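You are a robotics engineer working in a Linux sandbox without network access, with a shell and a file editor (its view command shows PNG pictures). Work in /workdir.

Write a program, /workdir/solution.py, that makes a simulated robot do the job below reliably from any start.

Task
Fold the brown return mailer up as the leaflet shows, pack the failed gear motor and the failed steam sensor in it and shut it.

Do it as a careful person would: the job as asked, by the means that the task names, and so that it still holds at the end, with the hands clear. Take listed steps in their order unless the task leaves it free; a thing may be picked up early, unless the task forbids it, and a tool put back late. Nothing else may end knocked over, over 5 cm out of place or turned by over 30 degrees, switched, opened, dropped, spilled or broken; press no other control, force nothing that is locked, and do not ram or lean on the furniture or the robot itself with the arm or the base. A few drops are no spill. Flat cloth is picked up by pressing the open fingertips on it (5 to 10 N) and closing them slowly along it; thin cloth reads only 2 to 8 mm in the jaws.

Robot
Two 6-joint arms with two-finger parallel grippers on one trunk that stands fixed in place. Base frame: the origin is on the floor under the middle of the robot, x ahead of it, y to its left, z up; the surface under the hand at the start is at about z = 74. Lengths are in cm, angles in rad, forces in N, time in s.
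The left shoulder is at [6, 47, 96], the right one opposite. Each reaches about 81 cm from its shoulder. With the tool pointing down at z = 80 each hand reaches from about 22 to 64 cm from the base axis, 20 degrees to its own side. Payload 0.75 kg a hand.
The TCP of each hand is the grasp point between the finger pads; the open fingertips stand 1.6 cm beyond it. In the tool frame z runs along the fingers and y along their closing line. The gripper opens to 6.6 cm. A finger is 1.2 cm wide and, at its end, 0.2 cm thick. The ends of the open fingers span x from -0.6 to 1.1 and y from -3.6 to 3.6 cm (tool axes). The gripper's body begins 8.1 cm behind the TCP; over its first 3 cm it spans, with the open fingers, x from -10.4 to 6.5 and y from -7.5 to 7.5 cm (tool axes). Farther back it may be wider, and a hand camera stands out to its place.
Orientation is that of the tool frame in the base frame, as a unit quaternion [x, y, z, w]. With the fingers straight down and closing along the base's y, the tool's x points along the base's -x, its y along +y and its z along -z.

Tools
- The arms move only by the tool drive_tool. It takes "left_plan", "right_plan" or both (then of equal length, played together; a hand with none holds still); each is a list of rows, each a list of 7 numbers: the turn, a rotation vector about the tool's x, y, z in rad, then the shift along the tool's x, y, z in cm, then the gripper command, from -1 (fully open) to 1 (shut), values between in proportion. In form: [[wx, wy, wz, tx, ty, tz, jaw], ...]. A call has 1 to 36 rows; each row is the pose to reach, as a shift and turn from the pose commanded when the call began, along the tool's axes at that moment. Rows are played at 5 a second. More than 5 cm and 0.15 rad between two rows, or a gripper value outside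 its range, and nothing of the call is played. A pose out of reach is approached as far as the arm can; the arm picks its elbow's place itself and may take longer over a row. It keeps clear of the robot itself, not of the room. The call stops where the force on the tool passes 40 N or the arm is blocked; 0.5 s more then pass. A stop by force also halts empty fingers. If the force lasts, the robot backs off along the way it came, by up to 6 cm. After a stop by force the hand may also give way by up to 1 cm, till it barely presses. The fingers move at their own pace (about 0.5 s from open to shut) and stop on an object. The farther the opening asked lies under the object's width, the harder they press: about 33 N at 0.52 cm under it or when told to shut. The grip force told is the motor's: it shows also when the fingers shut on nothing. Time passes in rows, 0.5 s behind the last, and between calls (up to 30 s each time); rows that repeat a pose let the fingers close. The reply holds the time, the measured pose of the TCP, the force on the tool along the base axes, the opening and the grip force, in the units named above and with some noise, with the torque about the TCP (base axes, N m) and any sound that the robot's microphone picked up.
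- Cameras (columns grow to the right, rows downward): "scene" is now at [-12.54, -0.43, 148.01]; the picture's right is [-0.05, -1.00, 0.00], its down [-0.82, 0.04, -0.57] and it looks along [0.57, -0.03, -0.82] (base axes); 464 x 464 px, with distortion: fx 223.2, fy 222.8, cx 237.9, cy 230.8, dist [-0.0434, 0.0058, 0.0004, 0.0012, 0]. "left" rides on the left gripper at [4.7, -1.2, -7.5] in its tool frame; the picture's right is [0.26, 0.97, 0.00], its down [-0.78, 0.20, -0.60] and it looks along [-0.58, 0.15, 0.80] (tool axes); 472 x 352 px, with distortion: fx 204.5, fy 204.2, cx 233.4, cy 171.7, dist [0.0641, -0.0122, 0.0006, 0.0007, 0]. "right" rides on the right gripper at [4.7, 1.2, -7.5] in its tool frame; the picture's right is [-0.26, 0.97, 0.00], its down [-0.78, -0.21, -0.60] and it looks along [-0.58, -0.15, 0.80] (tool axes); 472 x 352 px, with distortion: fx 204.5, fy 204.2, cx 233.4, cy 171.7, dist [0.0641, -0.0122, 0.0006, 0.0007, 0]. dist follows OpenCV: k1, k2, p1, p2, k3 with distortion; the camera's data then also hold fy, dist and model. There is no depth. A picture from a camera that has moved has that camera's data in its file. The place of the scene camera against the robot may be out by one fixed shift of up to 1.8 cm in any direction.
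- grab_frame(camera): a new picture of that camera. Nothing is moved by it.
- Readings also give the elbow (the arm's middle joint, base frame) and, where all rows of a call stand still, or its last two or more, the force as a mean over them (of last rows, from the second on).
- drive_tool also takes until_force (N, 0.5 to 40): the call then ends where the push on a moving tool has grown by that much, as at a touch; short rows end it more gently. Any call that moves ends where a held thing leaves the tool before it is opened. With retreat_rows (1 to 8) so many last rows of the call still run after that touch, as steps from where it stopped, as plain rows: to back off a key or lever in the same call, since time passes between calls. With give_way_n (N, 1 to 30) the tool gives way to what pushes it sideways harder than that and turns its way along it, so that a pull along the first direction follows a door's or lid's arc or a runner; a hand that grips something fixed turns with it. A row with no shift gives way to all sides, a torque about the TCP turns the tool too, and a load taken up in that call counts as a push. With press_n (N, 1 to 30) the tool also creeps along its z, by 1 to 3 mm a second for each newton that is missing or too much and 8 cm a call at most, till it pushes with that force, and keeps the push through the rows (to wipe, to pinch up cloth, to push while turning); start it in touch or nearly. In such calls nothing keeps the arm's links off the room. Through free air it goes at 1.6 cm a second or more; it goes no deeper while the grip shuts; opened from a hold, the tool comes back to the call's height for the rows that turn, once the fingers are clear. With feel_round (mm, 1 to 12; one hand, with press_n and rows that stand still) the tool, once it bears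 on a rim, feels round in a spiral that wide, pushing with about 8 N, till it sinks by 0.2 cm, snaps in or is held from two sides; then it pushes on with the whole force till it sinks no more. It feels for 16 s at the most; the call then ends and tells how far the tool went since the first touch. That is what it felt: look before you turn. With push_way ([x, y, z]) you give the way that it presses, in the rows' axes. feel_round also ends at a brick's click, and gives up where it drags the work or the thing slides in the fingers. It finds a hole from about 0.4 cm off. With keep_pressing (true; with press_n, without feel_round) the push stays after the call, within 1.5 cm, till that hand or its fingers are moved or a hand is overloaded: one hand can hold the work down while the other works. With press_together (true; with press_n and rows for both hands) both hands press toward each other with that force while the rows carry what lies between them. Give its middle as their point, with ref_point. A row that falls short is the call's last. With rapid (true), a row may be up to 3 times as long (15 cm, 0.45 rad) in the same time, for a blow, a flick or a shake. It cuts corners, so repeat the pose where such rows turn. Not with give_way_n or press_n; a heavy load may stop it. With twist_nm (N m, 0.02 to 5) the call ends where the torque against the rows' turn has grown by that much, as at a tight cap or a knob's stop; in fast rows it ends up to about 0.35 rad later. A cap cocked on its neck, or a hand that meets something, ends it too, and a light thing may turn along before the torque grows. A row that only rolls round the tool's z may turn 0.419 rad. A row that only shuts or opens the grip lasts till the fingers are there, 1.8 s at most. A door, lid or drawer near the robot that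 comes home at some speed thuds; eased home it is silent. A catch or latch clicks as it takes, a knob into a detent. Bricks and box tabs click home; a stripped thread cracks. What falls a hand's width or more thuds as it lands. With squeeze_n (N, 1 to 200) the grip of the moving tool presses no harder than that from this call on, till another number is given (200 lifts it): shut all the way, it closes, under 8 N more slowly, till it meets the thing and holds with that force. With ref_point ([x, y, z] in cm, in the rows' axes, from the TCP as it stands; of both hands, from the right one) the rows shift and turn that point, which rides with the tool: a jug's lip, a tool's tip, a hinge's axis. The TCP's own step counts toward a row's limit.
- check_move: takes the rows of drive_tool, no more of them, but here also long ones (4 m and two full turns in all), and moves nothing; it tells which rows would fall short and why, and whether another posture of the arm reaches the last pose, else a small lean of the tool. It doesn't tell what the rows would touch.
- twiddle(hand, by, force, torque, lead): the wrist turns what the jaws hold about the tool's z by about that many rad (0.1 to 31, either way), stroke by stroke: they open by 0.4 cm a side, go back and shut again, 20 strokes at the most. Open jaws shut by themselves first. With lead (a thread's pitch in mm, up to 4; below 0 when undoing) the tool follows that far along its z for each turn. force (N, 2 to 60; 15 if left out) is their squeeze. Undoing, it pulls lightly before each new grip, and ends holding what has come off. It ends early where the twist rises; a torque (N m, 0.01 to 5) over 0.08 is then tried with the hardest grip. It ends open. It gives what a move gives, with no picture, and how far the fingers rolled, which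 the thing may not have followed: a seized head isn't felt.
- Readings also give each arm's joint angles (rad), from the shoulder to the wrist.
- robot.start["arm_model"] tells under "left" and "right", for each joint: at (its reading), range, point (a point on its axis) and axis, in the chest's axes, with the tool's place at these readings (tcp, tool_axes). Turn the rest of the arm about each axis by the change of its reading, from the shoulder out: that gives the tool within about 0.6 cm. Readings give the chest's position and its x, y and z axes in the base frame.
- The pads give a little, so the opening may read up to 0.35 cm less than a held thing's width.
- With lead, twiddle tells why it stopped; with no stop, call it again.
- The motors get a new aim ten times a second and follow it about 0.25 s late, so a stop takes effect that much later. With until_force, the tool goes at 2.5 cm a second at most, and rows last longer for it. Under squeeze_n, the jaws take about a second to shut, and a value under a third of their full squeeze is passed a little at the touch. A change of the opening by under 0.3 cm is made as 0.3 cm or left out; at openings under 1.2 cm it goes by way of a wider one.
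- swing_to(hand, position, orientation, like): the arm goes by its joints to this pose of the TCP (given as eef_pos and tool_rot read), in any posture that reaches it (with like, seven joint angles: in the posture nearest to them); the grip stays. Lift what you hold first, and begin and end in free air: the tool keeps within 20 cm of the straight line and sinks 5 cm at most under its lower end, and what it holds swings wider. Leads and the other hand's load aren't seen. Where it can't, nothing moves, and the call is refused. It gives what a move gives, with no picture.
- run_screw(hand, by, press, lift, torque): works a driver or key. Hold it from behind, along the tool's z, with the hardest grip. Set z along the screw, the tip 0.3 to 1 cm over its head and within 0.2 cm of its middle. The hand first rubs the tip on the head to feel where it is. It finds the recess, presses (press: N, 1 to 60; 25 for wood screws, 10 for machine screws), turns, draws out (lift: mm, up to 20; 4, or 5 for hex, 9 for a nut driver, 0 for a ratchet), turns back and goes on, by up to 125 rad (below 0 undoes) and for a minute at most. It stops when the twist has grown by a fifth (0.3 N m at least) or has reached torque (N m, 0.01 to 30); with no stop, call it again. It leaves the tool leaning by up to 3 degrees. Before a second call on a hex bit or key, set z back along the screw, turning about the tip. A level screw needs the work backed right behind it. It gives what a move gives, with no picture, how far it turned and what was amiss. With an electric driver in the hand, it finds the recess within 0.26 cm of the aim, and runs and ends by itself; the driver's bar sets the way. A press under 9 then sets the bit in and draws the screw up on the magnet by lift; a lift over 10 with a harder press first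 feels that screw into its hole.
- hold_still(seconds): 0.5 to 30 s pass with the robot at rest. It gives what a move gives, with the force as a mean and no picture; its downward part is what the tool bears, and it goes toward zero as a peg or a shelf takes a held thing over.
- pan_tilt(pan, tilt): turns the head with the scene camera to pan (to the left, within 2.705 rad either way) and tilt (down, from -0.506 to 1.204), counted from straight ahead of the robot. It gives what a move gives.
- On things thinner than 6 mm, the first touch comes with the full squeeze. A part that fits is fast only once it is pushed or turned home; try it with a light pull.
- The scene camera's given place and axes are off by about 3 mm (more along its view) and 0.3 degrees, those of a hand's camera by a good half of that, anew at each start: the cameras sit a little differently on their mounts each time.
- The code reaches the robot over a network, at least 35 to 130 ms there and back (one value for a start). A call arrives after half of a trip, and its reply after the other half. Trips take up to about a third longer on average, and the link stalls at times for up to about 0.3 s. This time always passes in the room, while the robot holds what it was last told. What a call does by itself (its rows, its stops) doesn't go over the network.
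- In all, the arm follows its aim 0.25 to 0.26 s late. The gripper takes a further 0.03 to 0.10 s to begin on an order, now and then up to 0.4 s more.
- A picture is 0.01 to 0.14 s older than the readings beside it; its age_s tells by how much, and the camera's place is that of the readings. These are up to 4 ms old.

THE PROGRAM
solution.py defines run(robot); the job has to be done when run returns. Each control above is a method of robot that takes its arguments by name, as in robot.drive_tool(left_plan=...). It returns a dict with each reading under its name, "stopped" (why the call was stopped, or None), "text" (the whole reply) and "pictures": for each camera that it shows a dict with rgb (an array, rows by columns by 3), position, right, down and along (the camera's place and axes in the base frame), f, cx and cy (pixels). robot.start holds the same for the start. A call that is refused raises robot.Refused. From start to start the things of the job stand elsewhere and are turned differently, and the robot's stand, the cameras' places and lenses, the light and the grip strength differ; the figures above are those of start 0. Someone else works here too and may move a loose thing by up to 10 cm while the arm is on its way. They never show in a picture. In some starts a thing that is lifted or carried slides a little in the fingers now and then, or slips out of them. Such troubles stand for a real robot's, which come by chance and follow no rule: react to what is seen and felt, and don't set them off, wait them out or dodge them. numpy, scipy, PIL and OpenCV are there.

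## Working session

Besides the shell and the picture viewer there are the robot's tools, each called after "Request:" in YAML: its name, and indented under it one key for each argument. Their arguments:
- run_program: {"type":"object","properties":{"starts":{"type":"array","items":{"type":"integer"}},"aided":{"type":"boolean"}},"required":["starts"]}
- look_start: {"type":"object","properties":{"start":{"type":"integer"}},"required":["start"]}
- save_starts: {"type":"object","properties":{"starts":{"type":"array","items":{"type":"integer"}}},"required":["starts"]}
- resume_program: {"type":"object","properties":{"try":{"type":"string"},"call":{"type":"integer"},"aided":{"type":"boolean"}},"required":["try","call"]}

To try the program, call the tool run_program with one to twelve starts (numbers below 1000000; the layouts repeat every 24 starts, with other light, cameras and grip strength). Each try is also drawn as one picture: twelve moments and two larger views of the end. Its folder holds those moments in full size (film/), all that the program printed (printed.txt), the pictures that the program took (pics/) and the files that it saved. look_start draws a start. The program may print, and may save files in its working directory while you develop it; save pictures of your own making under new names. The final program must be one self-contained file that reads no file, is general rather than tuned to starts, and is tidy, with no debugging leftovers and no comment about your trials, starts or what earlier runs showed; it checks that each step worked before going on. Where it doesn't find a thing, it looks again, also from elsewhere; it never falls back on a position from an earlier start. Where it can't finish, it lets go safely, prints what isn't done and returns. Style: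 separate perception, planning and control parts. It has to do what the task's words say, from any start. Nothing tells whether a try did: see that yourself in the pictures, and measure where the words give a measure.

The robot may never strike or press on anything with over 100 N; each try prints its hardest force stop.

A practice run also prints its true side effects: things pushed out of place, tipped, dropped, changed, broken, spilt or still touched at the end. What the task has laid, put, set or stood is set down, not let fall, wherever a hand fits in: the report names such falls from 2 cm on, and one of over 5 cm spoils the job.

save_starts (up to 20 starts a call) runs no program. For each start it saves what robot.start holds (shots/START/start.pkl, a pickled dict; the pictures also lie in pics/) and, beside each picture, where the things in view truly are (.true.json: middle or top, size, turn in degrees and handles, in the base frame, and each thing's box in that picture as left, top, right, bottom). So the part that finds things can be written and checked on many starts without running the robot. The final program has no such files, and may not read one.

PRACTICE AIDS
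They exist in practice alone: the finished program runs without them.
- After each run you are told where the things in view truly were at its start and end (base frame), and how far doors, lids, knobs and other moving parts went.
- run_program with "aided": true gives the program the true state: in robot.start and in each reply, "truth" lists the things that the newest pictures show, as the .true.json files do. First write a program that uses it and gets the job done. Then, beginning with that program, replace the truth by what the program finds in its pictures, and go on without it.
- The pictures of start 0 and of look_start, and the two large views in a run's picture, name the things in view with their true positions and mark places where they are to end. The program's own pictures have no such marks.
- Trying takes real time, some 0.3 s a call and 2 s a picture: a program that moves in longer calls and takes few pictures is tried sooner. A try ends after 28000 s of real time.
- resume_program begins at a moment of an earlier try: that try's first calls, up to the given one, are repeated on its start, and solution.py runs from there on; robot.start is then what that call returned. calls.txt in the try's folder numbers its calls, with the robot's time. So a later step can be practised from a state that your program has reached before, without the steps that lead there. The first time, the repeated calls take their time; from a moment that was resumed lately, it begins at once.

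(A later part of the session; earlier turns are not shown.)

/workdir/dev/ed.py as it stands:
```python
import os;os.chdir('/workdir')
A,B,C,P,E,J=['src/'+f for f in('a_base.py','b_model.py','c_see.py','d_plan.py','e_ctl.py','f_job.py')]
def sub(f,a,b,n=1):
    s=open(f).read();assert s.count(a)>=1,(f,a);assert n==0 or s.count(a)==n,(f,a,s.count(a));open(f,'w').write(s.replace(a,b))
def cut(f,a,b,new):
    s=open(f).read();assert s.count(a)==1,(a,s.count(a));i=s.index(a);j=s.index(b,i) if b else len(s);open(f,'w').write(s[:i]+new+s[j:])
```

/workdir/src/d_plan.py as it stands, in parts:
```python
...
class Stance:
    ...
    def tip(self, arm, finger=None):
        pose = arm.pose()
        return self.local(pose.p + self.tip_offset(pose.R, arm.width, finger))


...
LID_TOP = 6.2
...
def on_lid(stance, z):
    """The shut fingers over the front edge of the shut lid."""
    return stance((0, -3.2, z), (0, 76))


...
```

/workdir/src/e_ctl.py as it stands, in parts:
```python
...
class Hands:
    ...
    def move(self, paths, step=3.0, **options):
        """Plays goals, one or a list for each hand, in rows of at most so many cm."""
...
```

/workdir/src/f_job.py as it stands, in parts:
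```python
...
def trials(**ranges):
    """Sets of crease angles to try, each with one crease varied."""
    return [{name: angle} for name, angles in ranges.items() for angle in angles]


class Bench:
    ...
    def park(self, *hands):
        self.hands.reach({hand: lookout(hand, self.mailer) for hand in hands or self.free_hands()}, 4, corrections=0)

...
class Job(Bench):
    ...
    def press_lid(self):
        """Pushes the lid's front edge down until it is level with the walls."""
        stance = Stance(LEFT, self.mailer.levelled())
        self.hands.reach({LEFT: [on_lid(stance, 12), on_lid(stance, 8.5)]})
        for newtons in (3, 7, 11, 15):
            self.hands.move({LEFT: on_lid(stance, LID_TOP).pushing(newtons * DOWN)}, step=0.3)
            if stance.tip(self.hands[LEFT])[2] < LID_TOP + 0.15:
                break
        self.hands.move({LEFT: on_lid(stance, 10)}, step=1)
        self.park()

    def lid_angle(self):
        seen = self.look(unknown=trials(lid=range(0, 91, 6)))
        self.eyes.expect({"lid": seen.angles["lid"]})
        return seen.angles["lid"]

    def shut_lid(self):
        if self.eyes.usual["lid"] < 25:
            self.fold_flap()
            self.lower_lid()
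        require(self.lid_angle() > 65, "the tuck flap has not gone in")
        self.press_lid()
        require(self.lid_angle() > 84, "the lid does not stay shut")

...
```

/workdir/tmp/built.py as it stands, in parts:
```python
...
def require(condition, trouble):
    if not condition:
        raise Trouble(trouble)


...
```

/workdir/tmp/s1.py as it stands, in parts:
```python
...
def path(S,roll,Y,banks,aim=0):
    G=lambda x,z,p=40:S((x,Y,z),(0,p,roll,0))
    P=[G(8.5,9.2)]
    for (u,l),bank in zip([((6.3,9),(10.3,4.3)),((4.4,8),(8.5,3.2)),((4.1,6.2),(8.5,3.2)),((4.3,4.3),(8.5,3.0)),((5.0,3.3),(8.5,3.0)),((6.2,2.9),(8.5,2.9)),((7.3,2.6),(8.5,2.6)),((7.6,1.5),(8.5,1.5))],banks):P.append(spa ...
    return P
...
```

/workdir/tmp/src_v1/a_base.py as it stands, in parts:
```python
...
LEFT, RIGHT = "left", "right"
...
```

```bash
cd /workdir; cat > tmp/e1.py <<'E'
import sys;sys.path.insert(0,'dev')
from ed import *
sub(J,'''            if stance.tip(self.hands[LEFT])[2] < LID_TOP + 0.15:
                break
        self.hands.move({LEFT: on_lid(stance, 10)}, step=1)
        self.park()
''','''            level = stance.tip(self.hands[LEFT])[2] < LID_TOP + 0.15
            if level:
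                break
        self.hands.move({LEFT: on_lid(stance, 10)}, step=1)
        self.park()
        require(level, "the lid does not go down")
''')
sub(J,'self.lid_angle() > 84','self.lid_angle() > 80')
sub(J,'trials(lid=range(0, 91, 6))','trials(lid=range(90, -1, -6))')
E
python tmp/e1.py; sed -n 60,140p dev/dry2.py
```

```text
        if VERB:print('   swing',s.at,h,np.degrees(q0).round(),np.degrees(q1).round())
        for u in np.linspace(0,1,25):s.set(h,q0+(q1-q0)*u,s.r[h+'_gripper_width']);s.check(h,True)
        s.c[h]=s.K[h].chain(q1)[:2];s.r['time']+=3;return dict(s.r)
    def hold_still(s,seconds):s.r['time']+=seconds;return dict(s.r)
    def pan_tilt(s,**k):return dict(s.r)
e_ctl.Arm.FRICTION_LAG=np.zeros(6);e_ctl.Arm.STIFFNESS=np.full(6,1e12)
def patch(R):
    import drypatch;drypatch.patch(R)
if __name__=='__main__':
    starts=range(24) if sys.argv[1]=='all' else [int(a) for a in sys.argv[1].split(',')];FILT=sys.argv[2:];VERB=len(starts)==1 and os.environ.get('V');CARDS=os.environ.get('C','1')=='1'
    if os.environ.get('X'):exec(os.environ['X'],f_job.__dict__)
    for n in starts:
        R=Fake(n);patch(R);j=R.job=Job(R)
        for name,step in j.steps():
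            R.step=name;t=R.r['time'];c=R.calls;k=R.pics
            try:step()
            except Trouble as e:
                import traceback;print(n,'TROUBLE',name,e,[f'{f.name}:{f.lineno}' for f in traceback.extract_tb(e.__traceback__) if 'f_job' in f.filename]);break
            if VERB:print(name,round(R.r['time']-t),'s',R.calls-c,'calls',R.pics-k,'pics')
        if len(starts)==1:print('time',R.r['time'],'calls',R.calls,'pics',R.pics)
    last=None;pickle.dump({k:np.unique(np.vstack(v).round(),axis=0) for k,v in LOW.items()},open('/workdir/tmp/low.pkl','wb'))
    if os.environ.get('S'):
        R2={}
        for (step,at,h),kinds in REC.items():
            for k,d in kinds.items():
                e=R2.setdefault((step,'',h),{}).setdefault(k,{})
                for n,v in d.items():e[n]=min(e.get(n,99),v)
        REC=R2
    for (step,at,h),kinds in REC.items():
        if FILT and not any(f in step for f in FILT):continue
        if step!=last:print('==',step);last=step
        print('  ',at,h,'; '.join(f'{k} {min(d.values()):.1f}'+(f'{sorted(d)}'.replace(' ','') if len(d)<len(starts) else '') for k,d in kinds.items()))
```

```bash
cd /workdir; cat dev/drypatch.py; time dev/dall 2>&1 | cut -c1-200 | head -90
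```

```text
from geo2 import *
import f_job,c_see
def patch(R):
    m=R.th['brown return mailer'];E=c_see.Eyes
    def find_blank(s):s.mailer=s.mailer.placed(*m['centre'][:2],m['yaw']+90);R.pics+=1
    def look(s,cameras,unknown=(),aloft=False):
        f=sys._getframe(2);fn=f.f_code.co_name;R.pics+=1+len(cameras);a={}
        keys={k for u in unknown for k in u};k=(R.step,fn);R.cnt[k]=R.cnt.get(k,0)+1
        if fn=='fold_front_wall' and R.cnt[k]==2:a={'front':15}
        if fn=='raise_side_wall' or fn=='roll_side_wall' and R.cnt[k]==2:a=unknown[-1]
        if fn=='shut_lid' and R.cnt[k]==3:a={'lid':90}
        s.mailer=(s.mailer if aloft else s.mailer.levelled()).folded(s.usual).folded(a);return s.mailer
    def view(s,c):R.pics+=1
    E.sight=lambda s,h:s.mailer.levelled().folded(s.usual)
    R.cnt={};E.find_blank,E.look,E.view,E.calibrate=find_blank,look,view,lambda s,v:None
    def find_part(view,part,near,reach):
        T=R.th['failed '+part.name];R.parts.pop(part,None);return vec(*T['centre']),T['yaw']
    f_job.find_part=find_part;f_job.Bench.require_card=lambda *a:None;f_job.Job.require_load=lambda *a:None;f_job.lies_in_box=lambda *a:True
    if not hasattr(f_job.Job,'sd'):f_job.Job.sd=f_job.Job.set_down
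    def sd(s,goal,c):
        p=s.load.part;s.sd(goal,c);R.th['failed '+p.name]['centre']=list(goal.tip)
        if abs(goal.p[1])>20:R.parts[p]=goal.tip
    f_job.Job.set_down=sd
0 TROUBLE shut the lid the tuck flap is not folded ['shut_lid:506', 'fold_flap:471']
1 TROUBLE shut the lid the tuck flap is not folded ['shut_lid:506', 'fold_flap:471']
2 TROUBLE shut the lid the tuck flap is not folded ['shut_lid:506', 'fold_flap:471']
3 TROUBLE shut the lid the tuck flap is not folded ['shut_lid:506', 'fold_flap:471']
4 TROUBLE shut the lid the tuck flap is not folded ['shut_lid:506', 'fold_flap:471']
5 TROUBLE shut the lid the tuck flap is not folded ['shut_lid:506', 'fold_flap:471']
6 TROUBLE shut the lid the tuck flap is not folded ['shut_lid:506', 'fold_flap:471']
7 TROUBLE shut the lid the tuck flap is not folded ['shut_lid:506', 'fold_flap:471']
8 TROUBLE shut the lid the tuck flap is not folded ['shut_lid:506', 'fold_flap:471']
9 TROUBLE shut the lid the tuck flap is not folded ['shut_lid:506', 'fold_flap:471']
10 TROUBLE shut the lid the tuck flap is not folded ['shut_lid:506', 'fold_flap:471']
11 TROUBLE shut the lid the tuck flap is not folded ['shut_lid:506', 'fold_flap:471']
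== find the mailer
    c SENSOR 0.3[0]
== fold the front wall up
    l HAND 1.3[0,1,2,3,4,5,7,8,9,10,11]; LIM2 11.1[0,1,2,3,4,5,7,8,9,10,11]; PLAT 2.7[0,1,2,3,4,5,7,8,9,10,11]
== fold the back wall up
    r LIM6 13.8[0,1,2,3,4,5,7,8,9,10,11]
== fold the left front ear in
    r PLAT 2.7[0,1,2,3,4,5,7,8,9,10,11]
== fold the left back ear in
    r FAR 2.3
== fold the front wall up
    r PLAT 2.7[3,6,7]; LIM2 10.7[6]; HAND 1.6[6]
== pack the steam sensor
    r LIM6 12.3[3]; SING 17.6[3]
== move the gear motor out of the way
    l FAR 2.8[4]
== fold the back wall up
    l LIM6 13.9[6]
== move the steam sensor out of the way
    r FAR 2.3[7]
== find the mailer
    r JUMP 4.1[11]
12 TROUBLE shut the lid the tuck flap is not folded ['shut_lid:506', 'fold_flap:471']
13 TROUBLE shut the lid the tuck flap is not folded ['shut_lid:506', 'fold_flap:471']
14 TROUBLE shut the lid the tuck flap is not folded ['shut_lid:506', 'fold_flap:471']
15 TROUBLE shut the lid the tuck flap is not folded ['shut_lid:506', 'fold_flap:471']
16 TROUBLE shut the lid the tuck flap is not folded ['shut_lid:506', 'fold_flap:471']
17 TROUBLE shut the lid the tuck flap is not folded ['shut_lid:506', 'fold_flap:471']
18 TROUBLE shut the lid the tuck flap is not folded ['shut_lid:506', 'fold_flap:471']
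19 TROUBLE shut the lid the tuck flap is not folded ['shut_lid:506', 'fold_flap:471']
20 TROUBLE shut the lid the tuck flap is not folded ['shut_lid:506', 'fold_flap:471']
21 TROUBLE shut the lid the tuck flap is not folded ['shut_lid:506', 'fold_flap:471']
22 TROUBLE shut the lid the tuck flap is not folded ['shut_lid:506', 'fold_flap:471']
23 TROUBLE shut the lid the tuck flap is not folded ['shut_lid:506', 'fold_flap:471']
== fold the front wall up
    r PLAT 1.9[12,13,14,16,18,19,20,23]; LIM2 11.3[13,14,16,18,19,20,23]; HAND 1.2[13,14,16,18,19,20,23]
    l HAND 1.2[12,15,17,21,22]; PLAT 2.0[12,15,17,19,21,22]; LIM2 13.9[12,15,17,21,22]
== fold the back wall up
    r LIM6 13.8[12,15,17,21,22]
== fold the left front ear in
    r PLAT 2.7[12,15,17,21,22]
== fold the left back ear in
    r FAR 2.3
== move the steam sensor out of the way
    r FAR -1.3[13,16,20,21]
== fold the back wall up
    l LIM6 13.8[13,14,16,18,19,20,23]
== find the mailer
    c MOTOR 0.3[15]
    l JUMP 2.9[16,19]
    r JUMP 3.8[17]
real	2m19.765s
user	4m22.508s
sys	0m1.983s
```

```bash
cd /workdir; sed -i "s/        if fn=='shut_lid' and R.cnt\[k\]==3:a={'lid':90}/        if fn=='lid_angle':a={'lid':90}\n        if fn=='fold_flap' and R.cnt[k]==2:a={'flap':118}/" dev/drypatch.py; C=0 S=1 python dev/dry2.py 3 shut wings | head; dev/stub "attempts=3"
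```

```text
time 452.20000000000016 calls 242 pics 97
```

Request:
run_program:
  starts: [24,25,27,28,30,31,35,37]
  aided: true

```text
start 24: the program ran to its end; ended at 562 s after 405 calls; force stops 0; side effects: none; picture: runs/086_start24/film.png
truly, at the start (base frame, cm): brown return mailer middle [35.2, 4.8, 74.1], turned -108.0 degrees; failed gear motor middle [50.8, 24.3, 74.9], turned -47.0 degrees; brown return mailer inside top [35.6, 4.7, 74.3], turned -108.0 degrees; failed steam sensor middle [43.7, -23.4, 74.9], turned -54.0 degrees; brown return mailer left outer wall middle [38.6, 15.5, 74.1], turned to -0.0 degrees (shut 90.0, open 0.0); brown return mailer left wall top middle [39.6, 18.6, 74.1], turned to -0.0 degrees (shut 90.0, open 0.0); brown return mailer left inner wall middle [40.6, 21.6, 74.1], turned to -0.0 degrees (shut 90.0, open 0.0); brown return mailer left front ear middle [31.0, 16.8, 74.1], turned to -0.0 degrees (shut 90.0, open 0.0); brown return mailer left back ear middle [45.6, 12.1, 74.1], turned to 0.0 degrees (shut 90.0, open 0.0); brown return mailer right wall top middle [30.8, -9.0, 74.1], turned to -0.0 degrees (shut 90.0, open 0.0); brown return mailer right outer wall middle [31.8, -5.9, 74.1], turned to -0.0 degrees (shut 90.0, open 0.0); brown return mailer right inner wall middle [29.8, -12.0, 74.1], turned to -0.0 degrees (shut 90.0, open 0.0); brown return mailer right back ear middle [39.4, -7.2, 74.1], turned to 0.0 degrees (shut 90.0, open 0.0); brown return mailer right front ear middle [24.8, -2.5, 74.1], turned to -0.0 degrees (shut 90.0, open 0.0); brown return mailer front wall middle [27.8, 7.2, 74.1], turned to 0.0 degrees (shut 90.0, open 0.0); brown return mailer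 back wall middle [42.7, 2.4, 74.1], turned to -0.0 degrees (shut 90.0, open 0.0)
truly, at the end (base frame, cm): brown return mailer middle [37.2, 2.5, 74.1], turned -97.0 degrees; failed gear motor middle [37.4, 4.4, 75.2], turned -80.0 degrees; brown return mailer inside top [37.6, 2.5, 74.3], turned -97.0 degrees; failed steam sensor middle [37.1, -0.7, 75.2], turned -4.0 degrees; brown return mailer left lid wing middle [40.8, 9.0, 84.7], turned to 98.1 degrees (shut 90.0, open 0.0); brown return mailer right lid wing middle [39.1, -4.5, 84.7], turned to 103.6 degrees (shut 90.0, open 0.0); brown return mailer left wall top middle [38.3, 10.5, 80.0], turned to 82.8 degrees (shut 90.0, open 0.0); brown return mailer right wall top middle [36.2, -5.4, 80.0], turned to 81.1 degrees (shut 90.0, open 0.0); brown return mailer tuck flap middle [39.7, 2.2, 90.5], turned to 64.6 degrees (shut 90.0, open 0.0); brown return mailer left outer wall middle [38.3, 10.8, 77.1], turned to 89.6 degrees (shut 90.0, open 0.0); brown return mailer left inner wall middle [38.2, 10.1, 77.2], turned to 96.4 degrees (shut 90.0, open 0.0); brown return mailer left front ear middle [35.5, 10.9, 76.9], turned to 89.4 degrees (shut 90.0, open 0.0); brown return mailer right outer wall middle [36.2, -5.7, 77.1], turned to 89.6 degrees (shut 90.0, open 0.0); brown return mailer right inner wall middle [36.2, -5.0, 77.2], turned to 98.1 degrees (shut 90.0, open 0.0); brown return mailer right front ear middle [33.4, -5.0, 76.9], turned to 89.4 degrees (shut 90.0, open 0.0); brown return mailer lid middle [42.0, 1.9, 84.7], turned to 0.5 degrees (shut 90.0, open 0.0)
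truly, parts that move: brown return mailer left outer wall turns from 90 (shut) to 0 (open) degrees: -0 at the start, -0 to 90.4 on the way, 89.6 at the end; brown return mailer left wall top turns from 90 (shut) to 0 (open) degrees: -0 at the start, -0.1 to 99.6 on the way, 82.8 at the end; brown return mailer left inner wall turns from 90 (shut) to 0 (open) degrees: -0 at the start, -0.1 to 109.2 on the way, 96.4 at the end; brown return mailer left front ear turns from 90 (shut) to 0 (open) degrees: -0 at the start, -17.4 to 172 on the way, 89.4 at the end; brown return mailer left back ear turns from 90 (shut) to 0 (open) degrees: 0 at the start, -9.3 to 172 on the way, 89.4 at the end; brown return mailer right wall top turns from 90 (shut) to 0 (open) degrees: -0 at the start, -0 to 88.9 on the way, 81.1 at the end; brown return mailer right outer wall turns from 90 (shut) to 0 (open) degrees: -0 at the start, -0 to 90.7 on the way, 89.6 at the end; brown return mailer right inner wall turns from 90 (shut) to 0 (open) degrees: -0 at the start, -0 to 106.5 on the way, 98.1 at the end
Could not shut the lid: stopped in row 3 (left hand): the held thing left the tool; the commanded pose is now the measured one.
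Could not shut the lid: the left hand cannot reach [48.2  1.3 96.5].
Could not shut the lid: the left hand cannot reach [48.4  1.8 96.5].
Not done from shut the lid

start 25: the program ran to its end; ended at 558 s after 410 calls; force stops 0; side effects: none; picture: runs/086_start25/film.png
truly, at the start (base frame, cm): brown return mailer middle [35.2, -6.2, 74.1], turned -109.0 degrees; failed gear motor middle [36.1, 24.7, 74.9], turned -3.0 degrees; brown return mailer inside top [35.6, -6.4, 74.3], turned -109.0 degrees; failed steam sensor middle [37.8, -33.8, 74.9], turned 15.0 degrees; brown return mailer left front ear middle [31.3, 5.8, 74.1], turned to -0.0 degrees (shut 90.0, open 0.0); brown return mailer right back ear middle [39.1, -18.3, 74.1], turned to 0.0 degrees (shut 90.0, open 0.0); brown return mailer right lid wing middle [46.8, -20.1, 74.1], turned to 0.0 degrees (shut 90.0, open 0.0); brown return mailer left wall top middle [39.9, 7.5, 74.1], turned to -0.0 degrees (shut 90.0, open 0.0); brown return mailer left inner wall middle [40.9, 10.4, 74.1], turned to -0.0 degrees (shut 90.0, open 0.0); brown return mailer left outer wall middle [38.9, 4.4, 74.1], turned to -0.0 degrees (shut 90.0, open 0.0); brown return mailer right inner wall middle [29.5, -22.9, 74.1], turned to -0.0 degrees (shut 90.0, open 0.0); brown return mailer right wall top middle [30.5, -19.9, 74.1], turned to -0.0 degrees (shut 90.0, open 0.0); brown return mailer right outer wall middle [31.5, -16.9, 74.1], turned to -0.0 degrees (shut 90.0, open 0.0); brown return mailer front wall middle [27.9, -3.7, 74.1], turned to 0.0 degrees (shut 90.0, open 0.0); brown return mailer left back ear middle [45.7, 0.8, 74.1], turned to 0.0 degrees (shut 90.0, open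 0.0); brown return mailer lid middle [49.8, -11.3, 74.1], turned to -0.0 degrees (shut 90.0, open 0.0)
truly, at the end (base frame, cm): brown return mailer right wall top middle [34.9, -6.1, 80.0], turned to 84.3 degrees (shut 90.0, open 0.0); brown return mailer left wall top middle [35.4, 9.9, 80.0], turned to 85.6 degrees (shut 90.0, open 0.0); brown return mailer right outer wall middle [34.9, -6.5, 77.1], turned to 89.5 degrees (shut 90.0, open 0.0); brown return mailer left outer wall middle [35.4, 10.2, 77.1], turned to 89.5 degrees (shut 90.0, open 0.0); brown return mailer right inner wall middle [34.9, -5.8, 77.2], turned to 95.0 degrees (shut 90.0, open 0.0); brown return mailer right lid wing middle [35.1, -4.8, 77.7], turned to 103.3 degrees (shut 90.0, open 0.0); brown return mailer left inner wall middle [35.4, 9.5, 77.2], turned to 93.6 degrees (shut 90.0, open 0.0); brown return mailer left lid wing middle [35.5, 8.8, 77.6], turned to 96.6 degrees (shut 90.0, open 0.0); brown return mailer lid middle [35.2, 1.9, 79.7], turned to 91.5 degrees (shut 90.0, open 0.0); brown return mailer front wall middle [30.2, 2.0, 77.0], turned to 89.3 degrees (shut 90.0, open 0.0); brown return mailer back wall middle [40.0, 1.8, 77.1], turned to 91.1 degrees (shut 90.0, open 0.0); leaflet middle [71.2, 2.0, 87.3], turned -87.0 degrees
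truly, parts that move: brown return mailer left front ear turns from 90 (shut) to 0 (open) degrees: -0 at the start, -17.7 to 172 on the way, 89.4 at the end; brown return mailer right back ear turns from 90 (shut) to 0 (open) degrees: 0 at the start, -24.3 to 172 on the way, 89.4 at the end; brown return mailer right lid wing turns from 90 (shut) to 0 (open) degrees: 0 at the start, 0 to 172 on the way, 103.3 at the end; brown return mailer left wall top turns from 90 (shut) to 0 (open) degrees: -0 at the start, -0 to 99.5 on the way, 85.6 at the end; brown return mailer left inner wall turns from 90 (shut) to 0 (open) degrees: -0 at the start, -0 to 108.4 on the way, 93.6 at the end; brown return mailer left outer wall turns from 90 (shut) to 0 (open) degrees: -0 at the start, -0 to 90.4 on the way, 89.5 at the end; brown return mailer right inner wall turns from 90 (shut) to 0 (open) degrees: -0 at the start, -0 to 101.3 on the way, 95 at the end; brown return mailer right wall top turns from 90 (shut) to 0 (open) degrees: -0 at the start, -0 to 90.5 on the way, 84.3 at the end
ALL DONE (resume call 409) t=557

start 27: the program ran to its end; ended at 550 s after 423 calls; force stops 1, the hardest at 40 N; side effects: none; picture: runs/086_start27/film.png
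truly, at the start (base frame, cm): brown return mailer middle [37.6, 1.9, 74.1], turned -122.0 degrees; failed gear motor middle [36.0, 37.5, 74.9], turned 150.0 degrees; brown return mailer inside top [38.0, 1.7, 74.3], turned -122.0 degrees; failed steam sensor middle [46.6, -24.3, 74.9], turned 0.0 degrees; brown return mailer left inner wall middle [46.9, 17.0, 74.1], turned to -0.0 degrees (shut 90.0, open 0.0); brown return mailer left wall top middle [45.2, 14.3, 74.1], turned to -0.0 degrees (shut 90.0, open 0.0); brown return mailer left front ear middle [36.4, 14.6, 74.1], turned to -0.0 degrees (shut 90.0, open 0.0); brown return mailer left outer wall middle [43.5, 11.5, 74.1], turned to -0.0 degrees (shut 90.0, open 0.0); brown return mailer right outer wall middle [31.7, -7.6, 74.1], turned to -0.0 degrees (shut 90.0, open 0.0); brown return mailer right wall top middle [30.0, -10.4, 74.1], turned to -0.0 degrees (shut 90.0, open 0.0); brown return mailer right back ear middle [38.8, -10.7, 74.1], turned to 0.0 degrees (shut 90.0, open 0.0); brown return mailer right inner wall middle [28.4, -13.1, 74.1], turned to -0.0 degrees (shut 90.0, open 0.0); brown return mailer right front ear middle [25.8, -2.6, 74.1], turned to -0.0 degrees (shut 90.0, open 0.0); brown return mailer back wall middle [44.3, -2.2, 74.1], turned to -0.0 degrees (shut 90.0, open 0.0); brown return mailer right lid wing middle [45.9, -14.1, 74.1], turned to 0.0 degrees (shut 90.0, open 0.0); brown return mailer left back ear middle [49.4, 6.5, 74.1], turned to 0.0 degrees (shut 90.0, open 0.0)
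truly, at the end (base frame, cm): brown return mailer right wall top middle [36.9, -8.2, 80.0], turned to 81.6 degrees (shut 90.0, open 0.0); brown return mailer left wall top middle [37.6, 7.8, 80.0], turned to 81.4 degrees (shut 90.0, open 0.0); brown return mailer right outer wall middle [36.9, -8.6, 77.1], turned to 89.6 degrees (shut 90.0, open 0.0); brown return mailer right inner wall middle [36.9, -7.8, 77.2], turned to 97.6 degrees (shut 90.0, open 0.0); brown return mailer left outer wall middle [37.6, 8.1, 77.1], turned to 89.6 degrees (shut 90.0, open 0.0); brown return mailer right lid wing middle [37.1, -6.9, 77.7], turned to 103.3 degrees (shut 90.0, open 0.0); brown return mailer left inner wall middle [37.6, 7.4, 77.2], turned to 97.8 degrees (shut 90.0, open 0.0); brown return mailer left lid wing middle [37.7, 6.7, 77.6], turned to 96.8 degrees (shut 90.0, open 0.0); brown return mailer lid middle [37.3, -0.2, 79.7], turned to 91.5 degrees (shut 90.0, open 0.0); brown return mailer front wall middle [32.3, 0.0, 77.0], turned to 89.1 degrees (shut 90.0, open 0.0); brown return mailer back wall middle [42.1, -0.4, 77.1], turned to 91.3 degrees (shut 90.0, open 0.0); leaflet middle [72.4, 3.2, 87.3], turned -86.0 degrees
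truly, parts that move: brown return mailer left inner wall turns from 90 (shut) to 0 (open) degrees: -0 at the start, -0 to 101.3 on the way, 97.8 at the end; brown return mailer left wall top turns from 90 (shut) to 0 (open) degrees: -0 at the start, -0 to 99.3 on the way, 81.4 at the end; brown return mailer left front ear turns from 90 (shut) to 0 (open) degrees: -0 at the start, -17.1 to 172 on the way, 89.4 at the end; brown return mailer left outer wall turns from 90 (shut) to 0 (open) degrees: -0 at the start, -0 to 90.4 on the way, 89.6 at the end; brown return mailer right outer wall turns from 90 (shut) to 0 (open) degrees: -0 at the start, -0 to 90.9 on the way, 89.6 at the end; brown return mailer right wall top turns from 90 (shut) to 0 (open) degrees: -0 at the start, -0 to 88.1 on the way, 81.6 at the end; brown return mailer right back ear turns from 90 (shut) to 0 (open) degrees: 0 at the start, -24.2 to 172 on the way, 89.4 at the end; brown return mailer right inner wall turns from 90 (shut) to 0 (open) degrees: -0 at the start, -0 to 109.3 on the way, 97.6 at the end
Could not move the steam sensor out of the way: the steam sensor is not in the jaws.
Could not fold the back wall up: stopped in row 8 (right hand): the force on the tool passed its limit at 40 N (the readings are from after the stop); the commanded pose is now the measured one.
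ALL DONE (resume call 422) t=550

start 28: the program ran to its end; ended at 520 s after 387 calls; force stops 0; side effects: none; picture: runs/086_start28/film.png
truly, at the start (base frame, cm): brown return mailer middle [35.3, -12.4, 74.1], turned -109.0 degrees; failed gear motor middle [52.3, 30.8, 74.9], turned 99.0 degrees; brown return mailer inside top [35.7, -12.5, 74.3], turned -109.0 degrees; failed steam sensor middle [49.6, -34.3, 74.9], turned -114.0 degrees; brown return mailer left inner wall middle [41.1, 4.3, 74.1], turned to -0.0 degrees (shut 90.0, open 0.0); brown return mailer left wall top middle [40.0, 1.3, 74.1], turned to -0.0 degrees (shut 90.0, open 0.0); brown return mailer left front ear middle [31.4, -0.4, 74.1], turned to -0.0 degrees (shut 90.0, open 0.0); brown return mailer left outer wall middle [39.0, -1.8, 74.1], turned to -0.0 degrees (shut 90.0, open 0.0); brown return mailer left back ear middle [45.9, -5.3, 74.1], turned to 0.0 degrees (shut 90.0, open 0.0); brown return mailer front wall middle [28.0, -9.9, 74.1], turned to 0.0 degrees (shut 90.0, open 0.0); brown return mailer back wall middle [42.7, -14.9, 74.1], turned to -0.0 degrees (shut 90.0, open 0.0); brown return mailer left lid wing middle [53.0, -8.6, 74.1], turned to 0.0 degrees (shut 90.0, open 0.0); brown return mailer right outer wall middle [31.7, -23.1, 74.1], turned to -0.0 degrees (shut 90.0, open 0.0); brown return mailer right back ear middle [39.3, -24.5, 74.1], turned to 0.0 degrees (shut 90.0, open 0.0); brown return mailer right wall top middle [30.6, -26.1, 74.1], turned to -0.0 degrees (shut 90.0, open 0.0); brown return mailer right inner wall middle [29.6, -29.1, 74.1], turned to -0.0 degrees (shut 90.0, open 0.0)
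truly, at the end (base frame, cm): brown return mailer left wall top middle [36.4, 8.3, 80.0], turned to 80.6 degrees (shut 90.0, open 0.0); brown return mailer right wall top middle [35.4, -7.7, 80.0], turned to 86.6 degrees (shut 90.0, open 0.0); brown return mailer left outer wall middle [36.4, 8.6, 77.1], turned to 89.6 degrees (shut 90.0, open 0.0); brown return mailer left inner wall middle [36.3, 7.9, 77.2], turned to 98.6 degrees (shut 90.0, open 0.0); brown return mailer right outer wall middle [35.4, -8.0, 77.1], turned to 89.5 degrees (shut 90.0, open 0.0); brown return mailer left lid wing middle [36.4, 7.2, 77.6], turned to 96.7 degrees (shut 90.0, open 0.0); brown return mailer right inner wall middle [35.4, -7.3, 77.2], turned to 92.6 degrees (shut 90.0, open 0.0); brown return mailer right lid wing middle [35.6, -6.4, 77.7], turned to 103.3 degrees (shut 90.0, open 0.0); brown return mailer lid middle [35.9, 0.3, 79.7], turned to 91.5 degrees (shut 90.0, open 0.0); brown return mailer front wall middle [30.9, 0.6, 77.0], turned to 89.1 degrees (shut 90.0, open 0.0); brown return mailer back wall middle [40.7, 0.0, 77.1], turned to 91.3 degrees (shut 90.0, open 0.0); leaflet middle [70.6, -18.4, 87.3], turned -101.0 degrees
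truly, parts that move: brown return mailer left inner wall turns from 90 (shut) to 0 (open) degrees: -0 at the start, -0.1 to 100.3 on the way, 98.6 at the end; brown return mailer left wall top turns from 90 (shut) to 0 (open) degrees: -0 at the start, -0.1 to 99.5 on the way, 80.6 at the end; brown return mailer left front ear turns from 90 (shut) to 0 (open) degrees: -0 at the start, -17.9 to 172 on the way, 89.4 at the end; brown return mailer left outer wall turns from 90 (shut) to 0 (open) degrees: -0 at the start, -0 to 90.5 on the way, 89.6 at the end; brown return mailer left back ear turns from 90 (shut) to 0 (open) degrees: 0 at the start, -10.8 to 172 on the way, 89.4 at the end; brown return mailer front wall turns from 90 (shut) to 0 (open) degrees: 0 at the start, 0 to 144.5 on the way, 89.1 at the end; brown return mailer back wall turns from 90 (shut) to 0 (open) degrees: -0 at the start, -0 to 141.1 on the way, 91.3 at the end; brown return mailer left lid wing turns from 90 (shut) to 0 (open) degrees: 0 at the start, 0 to 172 on the way, 96.7 at the end
ALL DONE (resume call 386) t=520

start 30: the program ran to its end; ended at 568 s after 422 calls; force stops 0; side effects: none; picture: runs/086_start30/film.png
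truly, at the start (base frame, cm): brown return mailer middle [35.3, 1.1, 74.1], turned -74.0 degrees; failed gear motor middle [51.0, 27.5, 74.9], turned 116.0 degrees; brown return mailer inside top [35.7, 1.2, 74.3], turned -74.0 degrees; failed steam sensor middle [44.0, -25.7, 74.9], turned -152.0 degrees; brown return mailer left wall top middle [31.3, 15.0, 74.1], turned to -0.0 degrees (shut 90.0, open 0.0); brown return mailer left inner wall middle [30.4, 18.1, 74.1], turned to -0.0 degrees (shut 90.0, open 0.0); brown return mailer left outer wall middle [32.2, 11.9, 74.1], turned to -0.0 degrees (shut 90.0, open 0.0); brown return mailer right front ear middle [30.8, -10.7, 74.1], turned to -0.0 degrees (shut 90.0, open 0.0); brown return mailer left back ear middle [39.9, 13.0, 74.1], turned to 0.0 degrees (shut 90.0, open 0.0); brown return mailer left front ear middle [25.2, 8.7, 74.1], turned to -0.0 degrees (shut 90.0, open 0.0); brown return mailer front wall middle [27.9, -1.0, 74.1], turned to 0.0 degrees (shut 90.0, open 0.0); brown return mailer right outer wall middle [38.5, -9.7, 74.1], turned to -0.0 degrees (shut 90.0, open 0.0); brown return mailer right wall top middle [39.4, -12.8, 74.1], turned to -0.0 degrees (shut 90.0, open 0.0); brown return mailer right inner wall middle [40.3, -15.8, 74.1], turned to -0.0 degrees (shut 90.0, open 0.0); brown return mailer left lid wing middle [47.6, 14.4, 74.1], turned to 0.0 degrees (shut 90.0, open 0.0); brown return mailer back wall middle [42.8, 3.3, 74.1], turned to -0.0 degrees (shut 90.0, open 0.0)
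truly, at the end (base frame, cm): brown return mailer right wall top middle [36.9, -6.5, 80.0], turned to 82.9 degrees (shut 90.0, open 0.0); brown return mailer left wall top middle [38.1, 9.5, 80.0], turned to 80.4 degrees (shut 90.0, open 0.0); brown return mailer right outer wall middle [36.9, -6.9, 77.1], turned to 89.6 degrees (shut 90.0, open 0.0); brown return mailer left outer wall middle [38.1, 9.8, 77.1], turned to 89.6 degrees (shut 90.0, open 0.0); brown return mailer right inner wall middle [36.9, -6.2, 77.2], turned to 96.3 degrees (shut 90.0, open 0.0); brown return mailer left inner wall middle [38.1, 9.1, 77.2], turned to 98.7 degrees (shut 90.0, open 0.0); brown return mailer left lid wing middle [38.2, 8.4, 77.6], turned to 96.5 degrees (shut 90.0, open 0.0); brown return mailer right lid wing middle [37.1, -5.3, 77.7], turned to 103.3 degrees (shut 90.0, open 0.0); brown return mailer lid middle [37.5, 1.5, 79.7], turned to 91.5 degrees (shut 90.0, open 0.0); brown return mailer back wall middle [42.3, 1.1, 77.1], turned to 91.3 degrees (shut 90.0, open 0.0); brown return mailer front wall middle [32.6, 1.8, 77.0], turned to 89.1 degrees (shut 90.0, open 0.0)
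truly, parts that move: brown return mailer left wall top turns from 90 (shut) to 0 (open) degrees: -0 at the start, -0 to 99.5 on the way, 80.4 at the end; brown return mailer left inner wall turns from 90 (shut) to 0 (open) degrees: -0 at the start, -0 to 100.2 on the way, 98.7 at the end; brown return mailer left outer wall turns from 90 (shut) to 0 (open) degrees: -0 at the start, -0 to 90.5 on the way, 89.6 at the end; brown return mailer right front ear turns from 90 (shut) to 0 (open) degrees: -0 at the start, -16 to 172 on the way, 89.4 at the end; brown return mailer left back ear turns from 90 (shut) to 0 (open) degrees: 0 at the start, -24.5 to 172 on the way, 89.4 at the end; brown return mailer left front ear turns from 90 (shut) to 0 (open) degrees: -0 at the start, -16 to 172 on the way, 89.4 at the end; brown return mailer front wall turns from 90 (shut) to 0 (open) degrees: 0 at the start, 0 to 143.8 on the way, 89.1 at the end; brown return mailer right outer wall turns from 90 (shut) to 0 (open) degrees: -0 at the start, -0 to 91.2 on the way, 89.6 at the end
Could not roll the left side wall in: the left side wall did not come up.
ALL DONE (resume call 421) t=568

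start 31: the program ran to its end; ended at 546 s after 413 calls; force stops 0; side effects: none; picture: runs/086_start31/film.png
truly, at the start (base frame, cm): brown return mailer middle [36.1, -1.0, 74.1], turned -122.0 degrees; failed gear motor middle [38.6, 28.4, 74.9], turned -137.0 degrees; brown return mailer inside top [36.4, -1.2, 74.3], turned -122.0 degrees; failed steam sensor middle [52.6, -24.5, 74.9], turned 63.0 degrees; brown return mailer left front ear middle [35.0, 11.6, 74.1], turned to -0.0 degrees (shut 90.0, open 0.0); brown return mailer left inner wall middle [45.5, 13.9, 74.1], turned to -0.0 degrees (shut 90.0, open 0.0); brown return mailer left wall top middle [43.8, 11.3, 74.1], turned to -0.0 degrees (shut 90.0, open 0.0); brown return mailer left outer wall middle [42.1, 8.5, 74.1], turned to -0.0 degrees (shut 90.0, open 0.0); brown return mailer right outer wall middle [30.1, -10.5, 74.1], turned to -0.0 degrees (shut 90.0, open 0.0); brown return mailer right wall top middle [28.3, -13.3, 74.1], turned to -0.0 degrees (shut 90.0, open 0.0); brown return mailer right back ear middle [37.1, -13.6, 74.1], turned to 0.0 degrees (shut 90.0, open 0.0); brown return mailer right inner wall middle [26.7, -15.9, 74.1], turned to -0.0 degrees (shut 90.0, open 0.0); brown return mailer right front ear middle [24.2, -5.5, 74.1], turned to -0.0 degrees (shut 90.0, open 0.0); brown return mailer right lid wing middle [44.2, -17.1, 74.1], turned to 0.0 degrees (shut 90.0, open 0.0); brown return mailer back wall middle [42.7, -5.2, 74.1], turned to -0.0 degrees (shut 90.0, open 0.0); brown return mailer front wall middle [29.5, 3.1, 74.1], turned to 0.0 degrees (shut 90.0, open 0.0)
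truly, at the end (base frame, cm): brown return mailer right wall top middle [36.2, -7.5, 80.0], turned to 81.0 degrees (shut 90.0, open 0.0); brown return mailer left wall top middle [36.4, 8.6, 80.0], turned to 80.1 degrees (shut 90.0, open 0.0); brown return mailer right outer wall middle [36.2, -7.8, 77.1], turned to 89.6 degrees (shut 90.0, open 0.0); brown return mailer right inner wall middle [36.2, -7.1, 77.2], turned to 98.2 degrees (shut 90.0, open 0.0); brown return mailer left outer wall middle [36.4, 8.9, 77.1], turned to 89.6 degrees (shut 90.0, open 0.0); brown return mailer right lid wing middle [36.4, -6.2, 77.7], turned to 103.3 degrees (shut 90.0, open 0.0); brown return mailer left inner wall middle [36.3, 8.2, 77.2], turned to 99.1 degrees (shut 90.0, open 0.0); brown return mailer left lid wing middle [36.5, 7.5, 77.7], turned to 96.7 degrees (shut 90.0, open 0.0); brown return mailer lid middle [36.4, 0.6, 79.7], turned to 91.5 degrees (shut 90.0, open 0.0); brown return mailer front wall middle [31.4, 0.6, 77.0], turned to 89.4 degrees (shut 90.0, open 0.0); brown return mailer back wall middle [41.1, 0.5, 77.1], turned to 91.0 degrees (shut 90.0, open 0.0); leaflet middle [74.1, 8.0, 87.3], turned -94.0 degrees
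truly, parts that move: brown return mailer left front ear turns from 90 (shut) to 0 (open) degrees: -0 at the start, -18.1 to 172 on the way, 89.4 at the end; brown return mailer left inner wall turns from 90 (shut) to 0 (open) degrees: -0 at the start, -0.1 to 100.2 on the way, 99.1 at the end; brown return mailer left wall top turns from 90 (shut) to 0 (open) degrees: -0 at the start, -0.1 to 99.5 on the way, 80.1 at the end; brown return mailer left outer wall turns from 90 (shut) to 0 (open) degrees: -0 at the start, -0 to 90.4 on the way, 89.6 at the end; brown return mailer right outer wall turns from 90 (shut) to 0 (open) degrees: -0 at the start, -0 to 90.5 on the way, 89.6 at the end; brown return mailer right wall top turns from 90 (shut) to 0 (open) degrees: -0 at the start, -0 to 91.2 on the way, 81 at the end; brown return mailer right back ear turns from 90 (shut) to 0 (open) degrees: 0 at the start, -24.6 to 172 on the way, 89.4 at the end; brown return mailer right inner wall turns from 90 (shut) to 0 (open) degrees: -0 at the start, -0 to 107.1 on the way, 98.2 at the end
Could not move the gear motor out of the way: the gear motor is no longer where it was.
ALL DONE (resume call 412) t=545

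start 35: the program ran to its end; ended at 564 s after 399 calls; force stops 0; side effects: none; picture: runs/086_start35/film.png
truly, at the start (base frame, cm): brown return mailer middle [34.9, -4.1, 74.1], turned -118.0 degrees; failed gear motor middle [35.2, 28.3, 74.9], turned 176.0 degrees; brown return mailer inside top [35.2, -4.3, 74.3], turned -118.0 degrees; failed steam sensor middle [38.8, -34.0, 74.9], turned -171.0 degrees; brown return mailer right lid wing middle [44.1, -19.5, 74.1], turned to 0.0 degrees (shut 90.0, open 0.0); brown return mailer tuck flap middle [54.9, -14.7, 74.1], turned to -0.0 degrees (shut 90.0, open 0.0); brown return mailer right back ear middle [36.9, -16.6, 74.1], turned to 0.0 degrees (shut 90.0, open 0.0); brown return mailer lid middle [48.5, -11.3, 74.1], turned to -0.0 degrees (shut 90.0, open 0.0); brown return mailer left front ear middle [32.9, 8.5, 74.1], turned to -0.0 degrees (shut 90.0, open 0.0); brown return mailer front wall middle [28.0, -0.4, 74.1], turned to 0.0 degrees (shut 90.0, open 0.0); brown return mailer right inner wall middle [26.6, -19.6, 74.1], turned to -0.0 degrees (shut 90.0, open 0.0); brown return mailer left outer wall middle [40.1, 5.9, 74.1], turned to -0.0 degrees (shut 90.0, open 0.0); brown return mailer right wall top middle [28.1, -16.9, 74.1], turned to -0.0 degrees (shut 90.0, open 0.0); brown return mailer back wall middle [41.8, -7.7, 74.1], turned to -0.0 degrees (shut 90.0, open 0.0); brown return mailer left wall top middle [41.7, 8.7, 74.1], turned to -0.0 degrees (shut 90.0, open 0.0); brown return mailer right outer wall middle [29.6, -14.0, 74.1], turned to -0.0 degrees (shut 90.0, open 0.0)
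truly, at the end (base frame, cm): brown return mailer right wall top middle [36.1, -8.1, 80.0], turned to 81.1 degrees (shut 90.0, open 0.0); brown return mailer left wall top middle [36.6, 7.9, 80.0], turned to 80.4 degrees (shut 90.0, open 0.0); brown return mailer right outer wall middle [36.0, -8.5, 77.1], turned to 89.6 degrees (shut 90.0, open 0.0); brown return mailer left outer wall middle [36.6, 8.2, 77.1], turned to 89.6 degrees (shut 90.0, open 0.0); brown return mailer right inner wall middle [36.1, -7.8, 77.2], turned to 98.1 degrees (shut 90.0, open 0.0); brown return mailer right lid wing middle [36.2, -6.8, 77.7], turned to 103.3 degrees (shut 90.0, open 0.0); brown return mailer left inner wall middle [36.6, 7.5, 77.2], turned to 98.8 degrees (shut 90.0, open 0.0); brown return mailer left lid wing middle [36.7, 6.8, 77.6], turned to 96.6 degrees (shut 90.0, open 0.0); brown return mailer lid middle [36.4, -0.1, 79.7], turned to 91.5 degrees (shut 90.0, open 0.0); brown return mailer back wall middle [41.2, -0.3, 77.1], turned to 91.3 degrees (shut 90.0, open 0.0); brown return mailer front wall middle [31.4, 0.0, 77.0], turned to 89.1 degrees (shut 90.0, open 0.0); leaflet middle [74.2, -9.9, 87.3], turned -85.0 degrees
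truly, parts that move: brown return mailer right lid wing turns from 90 (shut) to 0 (open) degrees: 0 at the start, 0 to 172 on the way, 103.3 at the end; brown return mailer tuck flap turns from 90 (shut) to 0 (open) degrees: -0 at the start, -0.3 to 125.8 on the way, 88.1 at the end; brown return mailer right back ear turns from 90 (shut) to 0 (open) degrees: 0 at the start, -24.7 to 172 on the way, 89.4 at the end; brown return mailer lid turns from 90 (shut) to 0 (open) degrees: -0 at the start, -2.5 to 91.5 on the way, 91.5 at the end; brown return mailer left front ear turns from 90 (shut) to 0 (open) degrees: -0 at the start, -15.7 to 172 on the way, 89.4 at the end; brown return mailer front wall turns from 90 (shut) to 0 (open) degrees: 0 at the start, 0 to 143.8 on the way, 89.1 at the end; brown return mailer right inner wall turns from 90 (shut) to 0 (open) degrees: -0 at the start, -0 to 109.9 on the way, 98.1 at the end; brown return mailer left outer wall turns from 90 (shut) to 0 (open) degrees: -0 at the start, -0 to 90.4 on the way, 89.6 at the end
ALL DONE (resume call 398) t=563

start 37: the program ran to its end; ended at 556 s after 386 calls; force stops 0; side effects: none; picture: runs/086_start37/film.png
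truly, at the start (base frame, cm): brown return mailer middle [35.2, 7.8, 74.1], turned -61.0 degrees; failed gear motor middle [40.0, 37.0, 74.9], turned -169.0 degrees; brown return mailer inside top [35.5, 8.0, 74.3], turned -61.0 degrees; failed steam sensor middle [54.2, -21.8, 74.9], turned 145.0 degrees; brown return mailer right front ear middle [33.5, -4.8, 74.1], turned to -0.0 degrees (shut 90.0, open 0.0); brown return mailer left back ear middle [36.9, 20.4, 74.1], turned to 0.0 degrees (shut 90.0, open 0.0); brown return mailer right wall top middle [42.3, -4.8, 74.1], turned to -0.0 degrees (shut 90.0, open 0.0); brown return mailer right inner wall middle [43.8, -7.6, 74.1], turned to -0.0 degrees (shut 90.0, open 0.0); brown return mailer right outer wall middle [40.7, -2.0, 74.1], turned to -0.0 degrees (shut 90.0, open 0.0); brown return mailer left outer wall middle [29.6, 17.6, 74.1], turned to -0.0 degrees (shut 90.0, open 0.0); brown return mailer left lid wing middle [44.1, 23.5, 74.1], turned to 0.0 degrees (shut 90.0, open 0.0); brown return mailer left wall top middle [28.0, 20.4, 74.1], turned to -0.0 degrees (shut 90.0, open 0.0); brown return mailer back wall middle [42.0, 11.6, 74.1], turned to -0.0 degrees (shut 90.0, open 0.0); brown return mailer left inner wall middle [26.5, 23.2, 74.1], turned to -0.0 degrees (shut 90.0, open 0.0); brown return mailer front wall middle [28.4, 4.0, 74.1], turned to 0.0 degrees (shut 90.0, open 0.0); brown return mailer lid middle [48.6, 15.4, 74.1], turned to -0.0 degrees (shut 90.0, open 0.0)
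truly, at the end (base frame, cm): brown return mailer right wall top middle [36.2, -7.3, 80.0], turned to 81.7 degrees (shut 90.0, open 0.0); brown return mailer left wall top middle [36.9, 8.8, 80.0], turned to 84.6 degrees (shut 90.0, open 0.0); brown return mailer right outer wall middle [36.2, -7.6, 77.1], turned to 89.6 degrees (shut 90.0, open 0.0); brown return mailer right inner wall middle [36.3, -6.9, 77.2], turned to 97.5 degrees (shut 90.0, open 0.0); brown return mailer left outer wall middle [37.0, 9.1, 77.1], turned to 89.5 degrees (shut 90.0, open 0.0); brown return mailer right lid wing middle [36.4, -6.0, 77.7], turned to 103.3 degrees (shut 90.0, open 0.0); brown return mailer left inner wall middle [36.9, 8.4, 77.2], turned to 94.6 degrees (shut 90.0, open 0.0); brown return mailer left lid wing middle [37.1, 7.7, 77.7], turned to 96.6 degrees (shut 90.0, open 0.0); brown return mailer lid middle [36.7, 0.8, 79.7], turned to 91.5 degrees (shut 90.0, open 0.0); brown return mailer front wall middle [31.7, 1.0, 77.0], turned to 89.4 degrees (shut 90.0, open 0.0); brown return mailer back wall middle [41.4, 0.5, 77.1], turned to 91.0 degrees (shut 90.0, open 0.0); leaflet middle [71.0, 7.1, 87.3], turned -90.0 degrees
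truly, parts that move: brown return mailer right front ear turns from 90 (shut) to 0 (open) degrees: -0 at the start, -16.1 to 172 on the way, 89.4 at the end; brown return mailer left back ear turns from 90 (shut) to 0 (open) degrees: 0 at the start, -24.1 to 172 on the way, 89.4 at the end; brown return mailer right wall top turns from 90 (shut) to 0 (open) degrees: -0 at the start, -0 to 89.4 on the way, 81.7 at the end; brown return mailer right inner wall turns from 90 (shut) to 0 (open) degrees: -0 at the start, -0 to 109.8 on the way, 97.5 at the end; brown return mailer right outer wall turns from 90 (shut) to 0 (open) degrees: -0 at the start, -0 to 90.8 on the way, 89.6 at the end; brown return mailer left outer wall turns from 90 (shut) to 0 (open) degrees: -0 at the start, -0 to 90.5 on the way, 89.5 at the end; brown return mailer left lid wing turns from 90 (shut) to 0 (open) degrees: 0 at the start, 0 to 172 on the way, 96.6 at the end; brown return mailer left wall top turns from 90 (shut) to 0 (open) degrees: -0 at the start, -0 to 99.5 on the way, 84.6 at the end
ALL DONE (resume call 385) t=555
```

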